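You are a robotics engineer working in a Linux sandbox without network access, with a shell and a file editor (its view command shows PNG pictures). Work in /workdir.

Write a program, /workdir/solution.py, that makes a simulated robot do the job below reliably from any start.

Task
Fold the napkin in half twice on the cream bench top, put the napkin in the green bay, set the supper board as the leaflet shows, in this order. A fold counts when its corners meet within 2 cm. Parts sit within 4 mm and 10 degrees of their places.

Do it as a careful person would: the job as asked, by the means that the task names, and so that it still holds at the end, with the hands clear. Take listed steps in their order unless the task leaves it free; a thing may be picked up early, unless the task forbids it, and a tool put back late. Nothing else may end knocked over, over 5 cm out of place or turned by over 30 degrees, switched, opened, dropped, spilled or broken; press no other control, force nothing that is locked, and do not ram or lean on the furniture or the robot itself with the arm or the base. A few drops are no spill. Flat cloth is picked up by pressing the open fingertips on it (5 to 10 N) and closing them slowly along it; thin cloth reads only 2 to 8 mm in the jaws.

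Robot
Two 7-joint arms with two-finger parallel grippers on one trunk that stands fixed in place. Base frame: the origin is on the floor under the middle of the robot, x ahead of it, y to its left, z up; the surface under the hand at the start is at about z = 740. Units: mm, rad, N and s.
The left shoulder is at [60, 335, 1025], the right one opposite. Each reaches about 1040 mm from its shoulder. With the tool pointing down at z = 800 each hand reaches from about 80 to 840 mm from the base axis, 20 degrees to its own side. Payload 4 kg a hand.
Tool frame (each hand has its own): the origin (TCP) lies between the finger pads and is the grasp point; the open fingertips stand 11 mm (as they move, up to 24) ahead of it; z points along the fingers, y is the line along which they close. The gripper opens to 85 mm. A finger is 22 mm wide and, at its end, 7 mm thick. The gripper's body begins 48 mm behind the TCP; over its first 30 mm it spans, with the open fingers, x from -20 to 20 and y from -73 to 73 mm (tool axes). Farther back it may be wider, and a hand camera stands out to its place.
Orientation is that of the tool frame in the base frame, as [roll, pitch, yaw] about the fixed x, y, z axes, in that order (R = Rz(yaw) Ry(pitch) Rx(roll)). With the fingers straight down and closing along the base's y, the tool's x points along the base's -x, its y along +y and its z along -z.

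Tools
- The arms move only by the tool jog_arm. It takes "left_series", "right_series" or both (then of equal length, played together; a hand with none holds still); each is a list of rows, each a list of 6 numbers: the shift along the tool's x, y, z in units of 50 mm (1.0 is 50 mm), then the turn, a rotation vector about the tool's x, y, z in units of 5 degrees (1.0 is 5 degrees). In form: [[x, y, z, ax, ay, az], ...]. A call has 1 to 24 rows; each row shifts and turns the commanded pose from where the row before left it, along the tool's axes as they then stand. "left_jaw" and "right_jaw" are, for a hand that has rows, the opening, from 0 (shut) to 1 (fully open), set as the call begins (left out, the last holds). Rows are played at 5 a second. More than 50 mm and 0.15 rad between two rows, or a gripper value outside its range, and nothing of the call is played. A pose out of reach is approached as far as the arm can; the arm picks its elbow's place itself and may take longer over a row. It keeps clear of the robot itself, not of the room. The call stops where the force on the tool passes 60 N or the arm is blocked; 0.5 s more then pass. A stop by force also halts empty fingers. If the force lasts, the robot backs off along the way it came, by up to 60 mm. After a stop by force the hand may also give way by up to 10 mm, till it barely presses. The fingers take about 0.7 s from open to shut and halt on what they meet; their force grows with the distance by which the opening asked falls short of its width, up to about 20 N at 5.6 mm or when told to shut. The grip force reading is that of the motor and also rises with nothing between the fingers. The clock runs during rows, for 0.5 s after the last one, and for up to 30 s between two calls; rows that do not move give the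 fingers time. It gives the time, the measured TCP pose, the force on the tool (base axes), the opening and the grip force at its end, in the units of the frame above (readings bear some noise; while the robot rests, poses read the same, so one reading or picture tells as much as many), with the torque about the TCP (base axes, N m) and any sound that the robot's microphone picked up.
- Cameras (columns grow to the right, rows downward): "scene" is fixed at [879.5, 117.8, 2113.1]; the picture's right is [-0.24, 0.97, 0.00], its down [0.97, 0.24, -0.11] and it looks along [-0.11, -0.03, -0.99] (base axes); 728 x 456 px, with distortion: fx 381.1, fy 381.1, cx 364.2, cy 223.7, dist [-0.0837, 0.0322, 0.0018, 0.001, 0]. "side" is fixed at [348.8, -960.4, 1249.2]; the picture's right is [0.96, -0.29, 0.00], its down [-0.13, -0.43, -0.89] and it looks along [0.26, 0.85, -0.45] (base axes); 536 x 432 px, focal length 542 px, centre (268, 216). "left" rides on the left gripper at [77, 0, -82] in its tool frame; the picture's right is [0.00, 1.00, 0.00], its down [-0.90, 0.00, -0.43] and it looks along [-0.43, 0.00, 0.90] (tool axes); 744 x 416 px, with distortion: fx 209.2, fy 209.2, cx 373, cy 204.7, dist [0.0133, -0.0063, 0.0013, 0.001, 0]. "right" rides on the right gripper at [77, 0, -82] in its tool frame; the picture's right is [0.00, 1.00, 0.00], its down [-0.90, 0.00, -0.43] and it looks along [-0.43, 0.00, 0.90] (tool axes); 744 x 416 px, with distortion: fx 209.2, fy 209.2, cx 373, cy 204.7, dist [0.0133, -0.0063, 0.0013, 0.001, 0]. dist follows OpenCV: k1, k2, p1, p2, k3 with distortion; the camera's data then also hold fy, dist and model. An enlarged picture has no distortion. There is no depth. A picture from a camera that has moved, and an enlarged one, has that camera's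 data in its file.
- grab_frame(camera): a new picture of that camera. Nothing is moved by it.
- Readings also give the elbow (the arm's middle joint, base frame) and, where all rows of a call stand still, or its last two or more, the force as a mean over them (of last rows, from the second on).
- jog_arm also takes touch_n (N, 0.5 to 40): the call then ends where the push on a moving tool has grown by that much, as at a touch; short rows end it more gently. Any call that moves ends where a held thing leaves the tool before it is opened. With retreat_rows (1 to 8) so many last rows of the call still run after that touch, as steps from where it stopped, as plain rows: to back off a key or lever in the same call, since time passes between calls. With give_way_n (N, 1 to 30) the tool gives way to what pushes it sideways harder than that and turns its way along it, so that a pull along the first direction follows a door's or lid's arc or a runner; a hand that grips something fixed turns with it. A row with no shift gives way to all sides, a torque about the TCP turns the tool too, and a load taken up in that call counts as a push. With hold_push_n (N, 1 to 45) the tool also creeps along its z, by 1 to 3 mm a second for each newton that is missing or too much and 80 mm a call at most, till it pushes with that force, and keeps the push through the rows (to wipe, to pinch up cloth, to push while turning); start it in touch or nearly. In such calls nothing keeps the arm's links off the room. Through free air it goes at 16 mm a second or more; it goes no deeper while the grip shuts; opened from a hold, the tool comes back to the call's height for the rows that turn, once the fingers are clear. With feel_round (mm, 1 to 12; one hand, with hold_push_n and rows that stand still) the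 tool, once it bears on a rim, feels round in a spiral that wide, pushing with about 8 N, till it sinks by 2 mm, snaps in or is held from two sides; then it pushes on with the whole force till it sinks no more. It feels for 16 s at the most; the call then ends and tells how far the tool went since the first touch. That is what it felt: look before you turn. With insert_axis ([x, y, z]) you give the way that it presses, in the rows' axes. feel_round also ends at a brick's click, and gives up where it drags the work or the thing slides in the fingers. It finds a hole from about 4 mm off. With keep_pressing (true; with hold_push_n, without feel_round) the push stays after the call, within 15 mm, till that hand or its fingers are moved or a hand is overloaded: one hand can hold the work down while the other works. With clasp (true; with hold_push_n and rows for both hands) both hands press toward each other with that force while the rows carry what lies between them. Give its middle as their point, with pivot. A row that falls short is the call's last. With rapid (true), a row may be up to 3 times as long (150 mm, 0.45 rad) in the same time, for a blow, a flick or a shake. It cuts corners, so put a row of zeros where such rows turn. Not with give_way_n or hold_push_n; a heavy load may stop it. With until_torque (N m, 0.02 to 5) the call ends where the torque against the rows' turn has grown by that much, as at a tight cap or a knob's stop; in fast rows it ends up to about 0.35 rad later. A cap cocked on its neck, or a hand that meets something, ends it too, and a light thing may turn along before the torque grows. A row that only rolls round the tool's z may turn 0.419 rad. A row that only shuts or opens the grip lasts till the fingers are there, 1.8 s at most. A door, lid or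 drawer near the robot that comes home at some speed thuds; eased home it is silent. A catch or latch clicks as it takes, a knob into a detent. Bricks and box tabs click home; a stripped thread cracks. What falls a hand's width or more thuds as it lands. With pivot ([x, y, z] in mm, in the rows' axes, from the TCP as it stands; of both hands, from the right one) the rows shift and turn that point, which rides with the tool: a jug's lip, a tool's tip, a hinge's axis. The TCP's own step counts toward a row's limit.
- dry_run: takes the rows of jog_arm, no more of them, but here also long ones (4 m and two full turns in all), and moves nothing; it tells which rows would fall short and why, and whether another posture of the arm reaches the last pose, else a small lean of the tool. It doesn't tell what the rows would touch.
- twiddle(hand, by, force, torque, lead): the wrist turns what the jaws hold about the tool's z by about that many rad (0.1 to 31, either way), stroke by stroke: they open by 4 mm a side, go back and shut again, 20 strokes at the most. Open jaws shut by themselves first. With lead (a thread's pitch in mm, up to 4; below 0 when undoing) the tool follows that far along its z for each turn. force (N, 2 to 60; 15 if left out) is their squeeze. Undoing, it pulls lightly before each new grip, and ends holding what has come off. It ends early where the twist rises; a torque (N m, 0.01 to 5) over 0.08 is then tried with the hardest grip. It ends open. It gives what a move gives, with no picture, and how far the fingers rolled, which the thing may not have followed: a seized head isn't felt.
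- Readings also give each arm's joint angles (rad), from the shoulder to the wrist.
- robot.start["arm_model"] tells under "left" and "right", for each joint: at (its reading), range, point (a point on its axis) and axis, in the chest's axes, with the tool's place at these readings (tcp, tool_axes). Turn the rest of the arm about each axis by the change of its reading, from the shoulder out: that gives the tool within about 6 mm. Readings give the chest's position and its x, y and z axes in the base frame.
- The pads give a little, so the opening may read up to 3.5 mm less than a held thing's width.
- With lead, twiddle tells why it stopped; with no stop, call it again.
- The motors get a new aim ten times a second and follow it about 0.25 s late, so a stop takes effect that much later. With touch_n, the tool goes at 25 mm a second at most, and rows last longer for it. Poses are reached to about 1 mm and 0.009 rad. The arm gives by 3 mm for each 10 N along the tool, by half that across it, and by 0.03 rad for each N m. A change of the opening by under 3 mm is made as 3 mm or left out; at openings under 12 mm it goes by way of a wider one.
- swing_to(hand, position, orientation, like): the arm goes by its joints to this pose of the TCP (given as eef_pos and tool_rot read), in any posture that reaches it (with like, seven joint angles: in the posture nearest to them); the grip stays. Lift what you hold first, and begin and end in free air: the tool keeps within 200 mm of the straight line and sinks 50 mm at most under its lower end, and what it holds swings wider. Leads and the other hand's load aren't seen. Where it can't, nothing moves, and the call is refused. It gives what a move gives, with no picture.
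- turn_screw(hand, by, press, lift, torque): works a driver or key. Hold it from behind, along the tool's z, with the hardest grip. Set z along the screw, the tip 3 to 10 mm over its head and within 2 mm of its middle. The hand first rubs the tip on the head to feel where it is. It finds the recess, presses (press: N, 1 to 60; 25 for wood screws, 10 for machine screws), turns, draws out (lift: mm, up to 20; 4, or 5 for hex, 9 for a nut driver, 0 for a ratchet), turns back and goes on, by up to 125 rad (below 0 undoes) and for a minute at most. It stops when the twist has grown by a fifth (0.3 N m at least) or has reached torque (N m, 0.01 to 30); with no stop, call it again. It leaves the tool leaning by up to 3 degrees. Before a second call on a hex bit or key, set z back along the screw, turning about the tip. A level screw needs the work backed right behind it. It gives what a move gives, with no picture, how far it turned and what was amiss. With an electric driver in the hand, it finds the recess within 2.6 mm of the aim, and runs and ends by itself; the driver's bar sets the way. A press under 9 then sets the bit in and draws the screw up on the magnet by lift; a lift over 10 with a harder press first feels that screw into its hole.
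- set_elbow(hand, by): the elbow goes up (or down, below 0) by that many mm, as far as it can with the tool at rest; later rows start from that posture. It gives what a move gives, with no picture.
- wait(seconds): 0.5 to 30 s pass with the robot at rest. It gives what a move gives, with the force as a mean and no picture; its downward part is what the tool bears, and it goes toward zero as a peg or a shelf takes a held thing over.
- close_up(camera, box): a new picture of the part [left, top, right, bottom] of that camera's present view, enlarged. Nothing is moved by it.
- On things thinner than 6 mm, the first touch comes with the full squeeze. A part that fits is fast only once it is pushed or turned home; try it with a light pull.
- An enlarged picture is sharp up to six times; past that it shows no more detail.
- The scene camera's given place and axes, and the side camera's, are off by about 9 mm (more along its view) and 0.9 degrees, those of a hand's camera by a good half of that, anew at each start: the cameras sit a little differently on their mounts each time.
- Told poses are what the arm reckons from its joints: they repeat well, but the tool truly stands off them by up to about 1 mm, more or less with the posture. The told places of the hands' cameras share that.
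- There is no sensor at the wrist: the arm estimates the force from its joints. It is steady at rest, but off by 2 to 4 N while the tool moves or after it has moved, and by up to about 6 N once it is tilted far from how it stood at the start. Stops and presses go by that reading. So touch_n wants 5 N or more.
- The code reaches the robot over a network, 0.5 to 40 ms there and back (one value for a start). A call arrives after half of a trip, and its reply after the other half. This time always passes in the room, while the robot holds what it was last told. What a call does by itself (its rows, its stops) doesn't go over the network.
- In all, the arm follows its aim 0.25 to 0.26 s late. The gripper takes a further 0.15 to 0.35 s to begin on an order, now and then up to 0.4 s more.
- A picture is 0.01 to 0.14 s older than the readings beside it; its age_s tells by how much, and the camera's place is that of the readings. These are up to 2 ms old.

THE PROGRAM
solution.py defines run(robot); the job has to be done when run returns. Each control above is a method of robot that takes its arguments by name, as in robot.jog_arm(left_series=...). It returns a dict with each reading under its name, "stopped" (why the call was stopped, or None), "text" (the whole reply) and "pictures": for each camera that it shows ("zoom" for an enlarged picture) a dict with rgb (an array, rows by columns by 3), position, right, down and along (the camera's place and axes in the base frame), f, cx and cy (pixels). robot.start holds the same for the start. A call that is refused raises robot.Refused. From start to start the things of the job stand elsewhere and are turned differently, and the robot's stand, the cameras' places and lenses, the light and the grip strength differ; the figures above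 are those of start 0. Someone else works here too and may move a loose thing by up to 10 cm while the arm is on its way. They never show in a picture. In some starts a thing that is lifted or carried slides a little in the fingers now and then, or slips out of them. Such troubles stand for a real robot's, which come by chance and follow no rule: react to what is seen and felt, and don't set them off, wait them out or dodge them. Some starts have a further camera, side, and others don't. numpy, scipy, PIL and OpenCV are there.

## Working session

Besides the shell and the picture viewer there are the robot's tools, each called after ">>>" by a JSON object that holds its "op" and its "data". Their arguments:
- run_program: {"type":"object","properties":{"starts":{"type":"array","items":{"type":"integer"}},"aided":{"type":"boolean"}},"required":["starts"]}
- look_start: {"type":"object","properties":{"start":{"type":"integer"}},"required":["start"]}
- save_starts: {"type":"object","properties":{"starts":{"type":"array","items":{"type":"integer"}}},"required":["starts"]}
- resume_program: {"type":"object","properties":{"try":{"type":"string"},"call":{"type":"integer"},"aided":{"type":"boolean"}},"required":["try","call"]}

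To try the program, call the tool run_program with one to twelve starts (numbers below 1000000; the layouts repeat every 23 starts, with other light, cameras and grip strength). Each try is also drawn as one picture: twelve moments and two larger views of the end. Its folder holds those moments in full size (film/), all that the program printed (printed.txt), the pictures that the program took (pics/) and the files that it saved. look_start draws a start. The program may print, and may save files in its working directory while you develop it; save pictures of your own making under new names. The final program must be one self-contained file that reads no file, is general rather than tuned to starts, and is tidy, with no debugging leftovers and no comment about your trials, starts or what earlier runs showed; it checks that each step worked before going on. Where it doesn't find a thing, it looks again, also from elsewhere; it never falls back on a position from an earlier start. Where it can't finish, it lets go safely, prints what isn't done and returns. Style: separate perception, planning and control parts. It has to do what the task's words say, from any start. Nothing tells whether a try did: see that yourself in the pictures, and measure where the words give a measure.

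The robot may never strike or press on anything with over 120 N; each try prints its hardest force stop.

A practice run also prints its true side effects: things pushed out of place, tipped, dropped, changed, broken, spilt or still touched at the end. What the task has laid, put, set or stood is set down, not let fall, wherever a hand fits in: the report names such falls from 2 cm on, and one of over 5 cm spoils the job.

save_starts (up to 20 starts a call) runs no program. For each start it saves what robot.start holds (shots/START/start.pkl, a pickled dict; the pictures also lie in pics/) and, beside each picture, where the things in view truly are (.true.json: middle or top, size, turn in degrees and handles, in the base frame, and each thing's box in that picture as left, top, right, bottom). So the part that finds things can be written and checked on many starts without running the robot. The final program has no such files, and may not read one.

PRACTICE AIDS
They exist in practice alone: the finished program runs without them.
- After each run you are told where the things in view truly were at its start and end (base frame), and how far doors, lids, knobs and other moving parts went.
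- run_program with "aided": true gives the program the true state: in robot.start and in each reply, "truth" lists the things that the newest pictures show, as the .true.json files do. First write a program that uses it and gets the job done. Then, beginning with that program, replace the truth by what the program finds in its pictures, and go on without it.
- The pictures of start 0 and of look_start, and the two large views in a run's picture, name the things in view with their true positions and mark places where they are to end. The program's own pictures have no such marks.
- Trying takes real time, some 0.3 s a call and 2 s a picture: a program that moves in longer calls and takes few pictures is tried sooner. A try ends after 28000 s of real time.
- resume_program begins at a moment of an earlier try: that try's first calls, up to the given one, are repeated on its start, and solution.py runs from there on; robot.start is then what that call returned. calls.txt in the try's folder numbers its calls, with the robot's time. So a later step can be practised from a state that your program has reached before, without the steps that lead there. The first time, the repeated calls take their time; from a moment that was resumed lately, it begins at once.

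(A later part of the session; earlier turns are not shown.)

```bash
cd /workdir && ls src && wc -l src/*
```

```text
1_geometry.py
2_things.py
3_perception.py
4_perception_cloth.py
5_planning.py
6_planning_cloth.py
7_control.py
8_job_board.py
9_job_cloth.py
   132 src/1_geometry.py
   128 src/2_things.py
   429 src/3_perception.py
   244 src/4_perception_cloth.py
   233 src/5_planning.py
   448 src/6_planning_cloth.py
   251 src/7_control.py
   378 src/8_job_board.py
   446 src/9_job_cloth.py
  2689 total
```

```bash
cd /workdir && cat src/6_planning_cloth.py
```

```text
# ---------------------------------------------------------------- the napkin: pulling and sliding it

OVERHANG = 110.0    # how far past the bench's end a corner may be drawn
LEG = 170.0         # the longest slide between two looks
SPAN = 935.0        # the farthest from its shoulder that a hand can press on the bench
TRAIL = 290.0       # how far behind a drawn corner the napkin turns


def fingertips(point, axes, opening=0.0):
    """The tool's pose that puts the lowest part of its fingertips at a point."""
    low = np.clip(-axes[2, :2] / 0.05, -1, 1) * (0.9 * PAD, 5)
    return Pose(point - axes @ [*low, tip_length(opening)], axes)


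class Room:
    """Where on the bench top there is room for the napkin."""

    def __init__(self, world):
        self.world, self.bench = world, world.bench

    def inside(self, points, aside=0.0):
        """How far points lie within the bench's edges; `aside` moves its two ends out."""
        return (np.divide(BENCH_SIZE, 2) + (0, aside) - np.abs(self.bench.into(points)[..., :2])).min(-1)

    def free_side(self, near, margin=0.0):
        """The way to the end of the bench, near a point, that nothing stands on, and where along it that end begins."""
        columns, board = self.world.columns[1:], self.world.board
        way = self.bench.R[:, 1] * np.sign((near - board.p) @ self.bench.R[:, 1])
        return way, np.max(columns[:, :2] @ way[:2] + columns[:, 2], initial=board.p @ way + BOARD_HALF[0] + margin)

    def free_end(self, points, near, aside=0.0):
        """How far points lie within that end of the bench."""
        way, limit = self.free_side(near, 40)
        return np.minimum(points @ way - limit, self.inside(points, aside))


def least_lean(arm, points, sides, opening=0.0):
    """How much the tool must lean toward `sides` to put its fingertips at points; arrays broadcast."""
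    leans = np.arange(0, 1.5, 0.025)
    offset = (points - arm.shoulder)[..., None, :]
    length = WRIST + tip_length(opening)
    stretch = np.sqrt((offset[..., 0] - length * np.sin(leans) * np.cos(sides)[..., None]) ** 2
                      + (offset[..., 1] - length * np.sin(leans) * np.sin(sides)[..., None]) ** 2
                      + (offset[..., 2] + length * np.cos(leans)) ** 2)
    return np.where(stretch < REACH - 3, leans, 2.0).min(-1)


def held_pose(arm, held, point, axes):
    """The tool's pose with what it holds at a point, tilted as little as the arm's reach allows."""
    sides = arm.outward(point) + np.pi / 2 + np.radians(np.arange(-80, 81, 5))
    tilts = -(np.arange(0, 1.5, 0.02)[:, None, None] * toward(sides)).reshape(-1, 3)
    options = Rotation.from_rotvec(tilts).as_matrix() @ axes
    stretch = np.linalg.norm(point - options @ (held + (0, 0, WRIST)) - arm.shoulder, axis=1)
    best = options[np.argmin((tilts ** 2).sum(1) + np.maximum(stretch - REACH, 0))]
    return Pose(point - best @ held, best)


@dataclass
class Pull:
    """A pull on the napkin: the points that the fingers pass, and which way its corner points at each."""
    points: np.ndarray
    headings: np.ndarray

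    def poses(self, arm, inward=0.0, height=22.0):
        """The tool's pose for the pinch, `inward` from the first point, and its poses on the way."""
        spot, turns = self.points[0], self.headings - self.headings[0]
        twists = turns - [wrap(arm.outward(point) - arm.outward(spot)) for point in self.points]

        def effort(offset):
            side = self.headings[0] + offset
            twist = np.abs(wrap(side - arm.outward(spot)) + twists).max()
            return (least_lean(arm, spot, np.array(side)) + 0.4 * abs(wrap(offset, np.pi))
                    + 0.05 * twist + 2 * max(0.0, twist - 2.5))

        side = self.headings[0] + min(np.arange(16) * np.pi / 8, key=effort)
        grasp = spot - inward * toward(self.headings[0])
        pinch = fingertips(grasp, tool_axes(side, float(least_lean(arm, grasp, np.array(side)))))
        return [pinch] + [held_pose(arm, pinch.into(spot), point + UP * height, tool_axes(side + turn))
                          for point, turn in zip(self.points[1:], turns[1:])]


def plan_pull(arm, room, cloth, tip, worth, overhang=OVERHANG):
    """The score of the best pull on a tip, and that pull.

    The napkin is taken to follow like a trailer. `worth` rates pulls by how far they turn the napkin
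    and how far they draw it out. It may pass the bench's ends by `overhang`.
    """
    start = tip.spot
    offsets, bends, breaks = (each.ravel() for each in np.meshgrid(
        np.radians(np.arange(-90, 91, 10)), np.linspace(-0.008, 0.008, 17), (0, 8, 16)))
    points, axles = np.tile(start, (len(bends), 1)), np.tile(above(cloth.middle), (len(bends), 1))
    length = np.full(len(bends), norm(start - axles[0]))
    first, heading = bearing(start - axles[0]), tip.outward + offsets
    width = np.abs((cloth.outline - cloth.middle) @ toward(first + np.pi / 2)).max()
    tail = cloth.depth(cloth.middle, first)
    gain, alive = np.zeros(len(bends)), np.ones(len(bends), bool)
    trace, best = [(points, np.zeros(len(bends)))], (0.0, 0, 0)

    def margins(ahead):
        aside = np.cross(UP, ahead) * np.minimum(width + 0.15 * gain, max(width, 190))[:, None]
        body = np.stack([axles + aside, axles - aside, axles - ahead * tail, points + INSET * ahead, points], 1)
        return room.free_end(body, cloth.middle, overhang) + (15, 15, 15, -20, -50)

    slack = np.minimum(margins(toward(first + gain)), 0)
    for index in range(1, 33):
        heading = heading + 20 * bends * (index > breaks)
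        points = points + 20 * toward(heading)
        reach = np.linalg.norm(points - axles, axis=1)
        ahead = (points - axles) / reach[:, None]
        alive &= reach > length - 25
        more = np.maximum(reach - length, 0)
        gain, length = gain + more, np.minimum(length + 0.4 * more, np.maximum(length, DIAGONAL / 2 - INSET))
        axles = points - ahead * np.minimum(reach, length)[:, None]
        alive &= ((margins(ahead) > slack - 8).all(1) & (room.bench.into(points)[:, 0] < 200)
                  & (arm.span(points) < SPAN + 10))
        turns = trace[-1][1] + wrap(bearing(ahead) - first - trace[-1][1])
        trace.append((points, turns))
        scores = (worth(turns, gain) - 2 * index - 20 * np.abs(offsets) - 1000 * np.abs(bends)
                  - 0.4 * np.maximum(-room.inside(points), 0))
        scores[~alive | (np.abs(turns) > 2.7)] = -1
        best = max(best, (scores.max(), int(scores.argmax()), index))
    score, choice, count = best
    points, turns = (np.array([step[k][choice] for step in trace[:count + 1]]) for k in (0, 1))
    return score, Pull(points, tip.outward + turns)


def plan_opening(arm, room, cloth, last):
    """The pull that is likeliest to open the napkin further, or None. `last` is the pull before it, if any.

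    One that ends away from the robot is preferred, for the hem that trails then faces the front edge.
    """
    tips = [tip for tip in cloth.tips() if room.inside(tip.spot, OVERHANG + 40) > 10]
    options = [(0.0, None)]
    for tip in tips[:6]:
        wanted = 2 * (DIAGONAL - cloth.depth(tip.p, tip.outward)) + 40

        def worth(turns, gain):
            return np.minimum(gain, wanted) * (1 + 0.2 * np.cos(tip.outward + turns - room.bench.yaw))

        score, pull = plan_pull(arm, room, cloth, tip, worth, OVERHANG if last else -25)
        trust = 1.0 if tip.lattice > 0.55 else 0.7 if tip.true else 0.2
        fresh = last is None or norm(tip.spot - last.points[-1]) > 70
        options.append((score * trust * (1.0 if fresh else 0.25), pull))
    return max(options, key=price)[1]


def plan_peel(arm, hem, opening):
    """The pinch on the top layer at a hem, and the tool poses that turn that layer back like a page."""
    spot, inward = above(hem.frame.out([25, 0, 0])), hem.frame.R[:, 0]
    side = arm.outward(spot) + wrap(hem.frame.yaw + np.pi / 2 - arm.outward(spot), np.pi)
    pinch = fingertips(spot, tool_axes(side, float(least_lean(arm, spot, np.array(side), opening))))
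    stops = ((10, 40, 0), (55, 92, 0.1), (125, 110, 0.2), (190, 75, 0.3), (225, 24, 0.3))
    return [pinch.raised(5)] + [held_pose(arm, pinch.into(spot), spot + run * inward + height * UP,
                                          rot(tilt * np.cross(inward, UP)) @ pinch.R) for run, height, tilt in stops]


def shove_poses(arm, frames, opening):
    """Tool poses that press on the cloth and take it along through these frames."""
    points = np.array([frame.p for frame in frames])
    turns = np.unwrap([frame.yaw for frame in frames])
    options = [arm.outward(points.mean(0)) + offset + turns - turns.mean() for offset in np.radians([0, 20, -20, 40, -40])]
    sides = min(options, key=lambda each: least_lean(arm, points, each, opening).max())
    lean = least_lean(arm, points, sides, opening).max()
    return [fingertips(point, tool_axes(side, lean), opening) for point, side in zip(points, sides)]


def between(*frames):
    """Frames at short steps along the way through these."""
    return [frames[0]] + [first.blend(second, share) for first, second in zip(frames, frames[1:]) for share in np.arange(1, 6) / 5]


def distances(hem, goal):
    """How far a hem's corners are from their places, if it is to lie in a frame."""
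    return np.linalg.norm(hem.corners() - hem.at(goal).corners(), axis=1)


def plan_slide(hem, goal):
    """One slide by both hands that takes a whole hem toward a frame.

    Returns the frames that each hand goes through, and the hem as it should then lie.
    """
    aim = hem.frame.blend(goal, min(1.0, LEG / max(distances(hem, goal).max(), 1.0)))
    depths = np.where(aim.into(hem.corners())[:, 0] < -4, 125, 48)      # cloth can be pulled, but not pushed
    return {hand: [frame.along(depth, side * (hem.half - 25 + 0.6 * index)) for index, frame in enumerate(between(hem.frame, aim))]
            for hand, side, depth in zip(HANDS, SIDES, depths)}, hem.at(aim)


def can_slide(arms, hem, goal):
    """Whether both hands reach a hem, and it is turned nearly enough as it is to lie."""
    return (abs(wrap(hem.frame.yaw - goal.yaw)) < 1.2
            and all(arms[hand].span(frame.p) < SPAN for hand, way in plan_slide(hem, goal)[0].items() for frame in way))


def placed(points, middles, yaws):
    """Points that are given in a level frame, for arrays of that frame's place and yaw."""
    return middles + points[..., :1] * toward(yaws) + points[..., 1:2] * toward(yaws + np.pi / 2)


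def plan_draw(arms, room, cloth, hem, goal):
    """The first of the few draws by one hand that best bring a hem to where both hands can slide it to a frame.

    A draw presses on a tip of the napkin, which follows like a trailer. Returns the frames that the
    hand goes through, and the hem as it should then lie.
    """
    corners, middle = hem.frame.into(hem.corners()), hem.frame.into(above(cloth.middle))
    others = [tip for tip in cloth.tips() if np.linalg.norm(tip.p - hem.corners(), axis=1).min() > 100]
    tips = np.vstack([corners, *(hem.frame.into(above(tip.p)) for tip in others[:3])])
    outward = np.r_[np.multiply(SIDES, 0.75 * np.pi), bearing(tips[2:] - middle)]
    body = hem.frame.into(cloth.outline[::len(cloth.outline) // 24])
    which, slants, lengths = (each.reshape(-1, 1) for each in np.meshgrid(
        np.arange(len(tips)), np.radians(np.arange(-70, 71, 17.5)), (60, 115, LEG)))
    spots = (tips - 46 * toward(outward))[which]
    turns = slants - 2 * np.arctan(np.tan(slants / 2) * np.exp(-lengths / TRAIL))

    def trespass(middles, yaws):
        points = placed(np.vstack([corners, body]), middles[..., None, :], yaws[..., None])
        return np.maximum(np.maximum(45 - goal.into(points)[..., 0], -room.free_end(points, cloth.middle, 70)), 0).max(-1)

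    middles, yaws, spent, firsts, options = hem.frame.p[None], np.array([hem.frame.yaw]), np.zeros(1), None, []
    for _ in range(4):
        starts = placed(spots, middles, yaws)
        ends = starts + lengths[..., None] * toward(yaws + outward[which] + slants)
        efforts = np.array([np.maximum(*(outside(arms[hand].span(points), NEAREST + 10, SPAN - 95) for points in (starts, ends)))
                            for hand in HANDS])
        yaws = yaws + turns
        middles = ends - placed(spots, 0, yaws)
        spent = spent + 200 + 120 * (which > 1) + 0.03 * efforts.min(0) ** 2 + 0.5 * trespass(middles, yaws) ** 2
        if firsts is None:
            draws = list(zip(efforts.argmin(0).ravel(), starts[:, 0], ends[:, 0], turns.ravel(), middles[:, 0]))
        firsts = np.broadcast_to(np.arange(len(spent))[:, None] if firsts is None else firsts, spent.shape)
        lacks = 200 * np.maximum(np.abs(wrap(yaws - goal.yaw)) - 1.0, 0) + sum(
            np.maximum(arms[hand].span(placed(corner + (90, 0, 0), middles, yaws)) - SPAN + 30, 0) for hand, corner in zip(HANDS, corners))
        totals = spent + 3 * lacks + 600 * (lacks > 0) + 0.6 * sum(
            np.linalg.norm(placed(corner, middles, yaws) - goal.out(corner), axis=-1) for corner in corners)
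        best = np.unravel_index(np.argsort(totals, axis=None)[:150], totals.shape)
        middles, yaws, spent, firsts = middles[best], yaws[best], spent[best], firsts[best]
        options.append((totals.min(), firsts[0]))
    hand, start, end, turn, after = draws[min(options)[1]]
    DBG("  draws", [(round(c), int(which[k, 0])) for c, k in options])
    yaw = hem.frame.yaw
    return {HANDS[hand]: between(Pose.level(start, yaw), Pose.level(end, yaw + turn))}, hem.at(Pose.level(after, yaw + turn))


# ---------------------------------------------------------------- the napkin: holding it by both faces

LIP = 21.0          # how far a hem is made to hang over the bench's front edge
DOUBLE_LIP = 17.0   # and one of two layers, the lower of which droops more
APEX = 33.0         # and the corner of the folded napkin
NEAREST = 295.0     # the nearest that the wrist should come to the shoulder
PLATE = ((50.0, 0.0), (118.0, 455.0))   # middle and half sizes of the plate that the arms stand on, level with the bench

# Stops of the lower fingertip: x from the front edge, height, and the opening. It comes in under the drooping
# hem and swings that up, then stays put as the fingers close. It never slides inward, or the cloth would buckle.
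JAWS = 64.0
DEPTH = 17.0        # how far within a hem the fingertips end
PLOUGH = 40.0       # a curled corner buckles if it is lifted straight, so the finger rises this far beside it
BENEATH = ((-14, -36, JAWS), (-6, -33, JAWS), (-4, -26, JAWS))
CLOSING = ((-3, -5, JAWS), (-3, -4, 46), (-3, -3, 29), (-3, -1, 14), (-3, 1, 0))
# Stops of the shut fingertips: x from the front edge, height, and the tilt that is wished for.
HANGING = ((0, 50, 0.3), (-10, 150, 0.5), (-30, 325, 1.2))
DRAPING = ((-30, 235, 1.2), (50, 230, 1.2))
LAYING = ((130, 195, 1.0), (220, 160, 0.75), (205, 130, 0.7), (150, 115, 0.7), (100, 75, 0.7))
SLACK = 16.0        # how much farther a single layer is drawn, since it sags more
RAISING = ((150, 130, 0.7), (130, 240, 0.8), (50, 325, 1.0), (-30, 325, 1.2))
# The same, with x from where the fingertips end.
LANDING = ((18, 42, 0.7), (3, 28, 0.7), (6, 18, 0.7))
LEAVING = ((-36, 32, 0.7), (-50, 130, 0.7))
BEDDING = ((220, 260, 0.8), (220, 195, 0.8), (185, 172, 0.8), (135, 148, 0.8), (85, 112, 0.8), (38, 65, 0.9), (10, 34, 0.9), (0, 22, 0.9))
QUITTING = ((-32, 48, 0.9), (-45, 130, 0.9))


@dataclass
class Clamp:
    """A hand's hold on both faces of the cloth, in a level frame whose x axis points into the cloth.

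    The fingers stand at `y`, swung about their closing line. They tilt about the frame's y axis alone.
    """
    hand: str
    arm: Arm
    y: float
    swing: float
    tilt: float     # as it takes hold
    facing: int     # the sign of y on the camera's side
    plough: float   # how far the lower finger goes along under the hem, outward to its place

    @property
    def rising(self):
        """The same where the lower finger rises. The hand gets there mostly by swinging about its wrist."""
        inward = np.sign(self.swing) * self.plough
        return replace(self, y=self.y + inward, swing=self.swing + inward / 400)

    @property
    def back(self):
        """How far the middle of the fingertips stays behind a stop's x, so that their corner does."""
        return 3 + PAD * abs(np.sin(self.swing))

    def under(self, frame, x, height, opening):
        """The tool's pose with the foremost corner of its lower fingertip at a stop."""
        shut = self.pose(frame, x + 3, height)
        return shut.along(0, np.sign(shut.R[2, 1]) * opening / 2, tip_length(0) - tip_length(opening))

    def entry(self, frame):
        """The tool's poses from over the front edge down past the hem. It comes in the way that it points."""
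        low = self.rising.under(frame, *BENEATH[0])
        back = low.moved(-28 / np.cos(self.swing) * toward(frame.yaw + self.swing))
        return [self.pose(frame, 10, 190, self.tilt + 0.25), back.raised(90), back, low]

    def scoop(self, frame, hold):
        """The tool's poses that swing the hem up. The finger rubs to and fro, so that no layer sticks on it."""
        stops = [*np.linspace(BENEATH[1], BENEATH[2], 2, endpoint=False), *np.linspace(BENEATH[2], CLOSING[0], 7)]
        return [self.rising.under(frame.blend(hold, index / 8).along(0, aside), *stops[index])
                for index, aside in enumerate((0, 6, -6, 6, -6, 6, -6, 6, 0))] + [self.under(hold, *CLOSING[0])]

    def pose(self, frame, x, height, tilt=None):
        axes = (frame.R @ rot([0, self.tilt if tilt is None else tilt, 0]) @ spin(self.swing)
                @ np.array([[0, 0, 1], [self.facing, 0, 0], [0, self.facing, 0]]))
        return Pose(frame.out([x - self.back, self.y, height]) - tip_length(0) * axes[:, 2], axes)

    def tilts(self, frame, stops):
        """The tilts nearest to those wished for that the arm reaches with its gripper off the surface, and their cost."""
        x, height, wish = np.array(stops, float).T[..., None]
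        tilts, length = np.arange(0.1, 1.35, 0.025), WRIST + tip_length(0)
        ahead, down = np.cos(self.swing) * np.cos(tilts), np.cos(self.swing) * np.sin(tilts)
        shoulder = frame.into(self.arm.shoulder)
        stretch = np.sqrt((x - self.back - length * ahead - shoulder[0]) ** 2 + (height + length * down - shoulder[2]) ** 2
                          + (self.y - length * np.sin(self.swing) - shoulder[1]) ** 2)
        sunk = 68 * np.cos(tilts) - 72 * down - height + 4
        costs = 0.3 * np.abs(tilts - wish) + 0.05 * outside(stretch, NEAREST, REACH - 5) + 0.5 * np.maximum(sunk, 0)
        return tilts[costs.argmin(1)], costs.min(1).sum()

    def poses(self, frame, stops):
        return [self.pose(frame, x, height, tilt) for (x, height, _), tilt in zip(stops, self.tilts(frame, stops)[0])]

    def width(self):
        """How far the hand's camera stands out toward the other hand."""
        return 100 * np.cos(self.swing) - 96 * abs(np.sin(self.swing))


def shifted(stops, by):
    return tuple((x + by, height, tilt) for x, height, tilt in stops)


def outside(values, low, high):
    return np.maximum(np.maximum(low - values, values - high), 0)


def taking_cost(arms, room, clamp, frame):
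    """How awkward it is to take hold at the front edge: for the arm's reach, the robot's body and what stands beside the bench."""
    wrist = lathe([(46, z) for z in range(-120, -361, -40)], 8)
    poses = clamp.entry(frame) + [clamp.under(frame, *CLOSING[0])]
    points = np.vstack([pose.out(np.vstack([gripper_points(JAWS), wrist])) for pose in poses[2:]])
    plate = np.maximum((np.abs(points[:, :2] - PLATE[0]) - PLATE[1]).max(1), points[:, 2] - TOP)
    bases = [arm.span(points).min() - 50 for arm in arms.values()]
    beside = np.maximum(BENCH_SIZE[1] / 2 - np.abs(room.bench.into(points)[:, 1]), points[:, 2] - TOP)
    stretch = np.array([clamp.arm.stretch(pose) for pose in poses])
    return (0.1 * outside(np.array([plate.min(), beside.min(), *bases]), 18, np.inf).sum()
            + 0.05 * outside(stretch, NEAREST - 15, REACH).sum() + 1.2 * (clamp.tilt - 0.25) + 0.6 * clamp.swing ** 2)


def clamp_options(arms, room, frame, hand, reach, inward=1, plough=0.0):
    """The ways for a hand to take hold of cloth that ends so far to its side of a frame, each with its cost.

    Its camera is on the other hand's side, unless `inward` is -1.
    """
    side = SIDES[HANDS.index(hand)]
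    for swing, tilt in product(np.arange(0.1, 1.01, 0.1), (0.25, 0.4, 0.55, 0.7)):
        clamp = Clamp(hand, arms[hand], side * max(reach - 15 - 12 * swing, 0), -side * swing, tilt, -side * inward, plough)
        yield taking_cost(arms, room, clamp, frame), clamp


def hold_frame(hem, front):
    """The frame, in place of one on the front edge, in which the fingers close on a hem that hangs over it."""
    x, y, _ = front.into(hem.corners()).T
    return Hem.between(*front.out(np.c_[np.minimum(x + DEPTH + 3, 0), y, np.zeros(2)])).frame


def plan_clamps(arms, room, frame, half, ploughing=None):
    """The cost of folding from a hem that overhangs the front edge at a frame, and each hand's hold for that.

    Of a hem of two layers, `ploughing` is the hand at the open corner.
    """
    stops = HANGING + DRAPING + shifted(LAYING, SLACK * (half > SIDE / 3)) + shifted(LANDING, 45)
    options = [[(cost + clamp.tilts(frame, stops)[1], clamp)
                for cost, clamp in clamp_options(arms, room, frame, hand, half, plough=PLOUGH * (hand == ploughing))]
               for hand in HANDS]
    return min(((left[0] + right[0] + 0.1 * max(0.0, 18 + left[1].width() + right[1].width() - left[1].y + right[1].y),
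                 (left[1], right[1])) for left, right in product(*options)), key=price)


def stations(room, front, near, half):
    """The frames on the front edge, at the bench's free end, with this much room to each side."""
    way, limit = room.free_side(near)
    first = limit - front.p @ way + half + 22
    last = (room.bench.p - front.p) @ way + BENCH_SIZE[1] / 2 - half
    return [front.moved(way * shift) for shift in np.arange(first, max(last, first + 1), 20)]


def plan_station(arms, room, front, near, half, ploughing=None):
    """The frame on the front edge from which a hem of this half length is best folded."""
    frames = stations(room, front, near, half)
    costs = [plan_clamps(arms, room, frame, half, ploughing)[0] + max(0.0, 0.3 - 0.2 * index) + norm(frame.p - near) / 1500
             for index, frame in enumerate(frames)]
    DBG("  station", half, front.into(frames[np.argmin(costs)].p)[1].round(), np.round(costs, 1).tolist())
    return frames[np.argmin(costs)]


@dataclass
class Delivery:
    """How the folded napkin goes to the bay. Both frames are where its open corner is held, with x along its diagonal."""
    clamp: Clamp
    station: Pose
    bed: Pose

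    def way(self, station):
        """The tool's poses from the front edge to over the bay."""
        top = BEDDING[0][1] + DECK
        start, end = station.along(30), self.bed.along(BEDDING[0][0], 0, -DECK)
        carry = [pose for frame in between(start, end)[:-1] for pose in self.clamp.poses(frame, [(0, top, 0.8)])]
        return self.clamp.poses(station, HANGING[:2]) + carry + self.clamp.poses(self.bed, BEDDING[:1])

    def rehearsal(self):
        """The tool's poses in outline, from before it takes hold till it has let go."""
        return [*self.clamp.entry(self.station)[2:], *self.way(self.station), *self.clamp.poses(self.bed, BEDDING[3::2] + QUITTING)]


def plan_deliveries(arms, room, front, near):
    """The ways to lay the folded napkin in the bay, the best first: one for each hand, side of its camera and diagonal."""
    world, options = room.world, {}
    bay = Pose.level(world.board.out(BAY_MIDDLE), world.board.yaw, DECK)
    beds = [bay.turned(np.pi / 4 + turn * np.pi / 2).along(APEX - SQUARE_DIAGONAL / 2 + 3) for turn in range(4)]
    for hand, inward, station in product(HANDS, SIDES, stations(room, front, near, SQUARE_DIAGONAL / 2 + 15)[::2]):
        for cost, clamp in clamp_options(arms, room, station, hand, 0, inward):
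            cost += clamp.tilts(station, HANGING[:2] + ((30, 272, 0.8),))[1] + norm(station.p - near) / 1500 - 0.15 * inward
            for index, bed in enumerate(beds):
                bedding = clamp.tilts(bed, BEDDING + QUITTING)[1] + 0.2 * wrap(bed.yaw - front.yaw) ** 2
                options.setdefault((hand, inward, index), []).append((cost + bedding, Delivery(clamp, station, bed)))

    def crowding(plan):
        """Grows as the gripper comes near a part in the end, or the arm has to pan far on the way."""
        points = np.vstack([pose.out(gripper_points(16)[24:]) for pose in plan.clamp.poses(plan.bed, BEDDING[-1:] + QUITTING[:1])])
        pans = [plan.clamp.arm.outward(pose.out([0, 0, -WRIST])) for pose in plan.way(plan.station)]
        return 0.1 * max(0.0, 10 - world.clearance(points)) + max(0.0, np.ptp(np.unwrap(pans)) - 1.2)

    best = [min(((cost + crowding(plan), plan) for cost, plan in sorted(group, key=price)[:30]), key=price)
            for group in options.values()]
    best.sort(key=price)
    DBG("  delivery", [(p.clamp.hand[0], round(c, 2), p.clamp.facing, round(p.clamp.swing, 1), p.clamp.tilt, round(front.into(p.station.p)[1]), round(np.degrees(wrap(p.bed.yaw - front.yaw)))) for c, p in best[:5]])
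    return [plan for cost, plan in best if cost < best[0][0] + 2.5]
```

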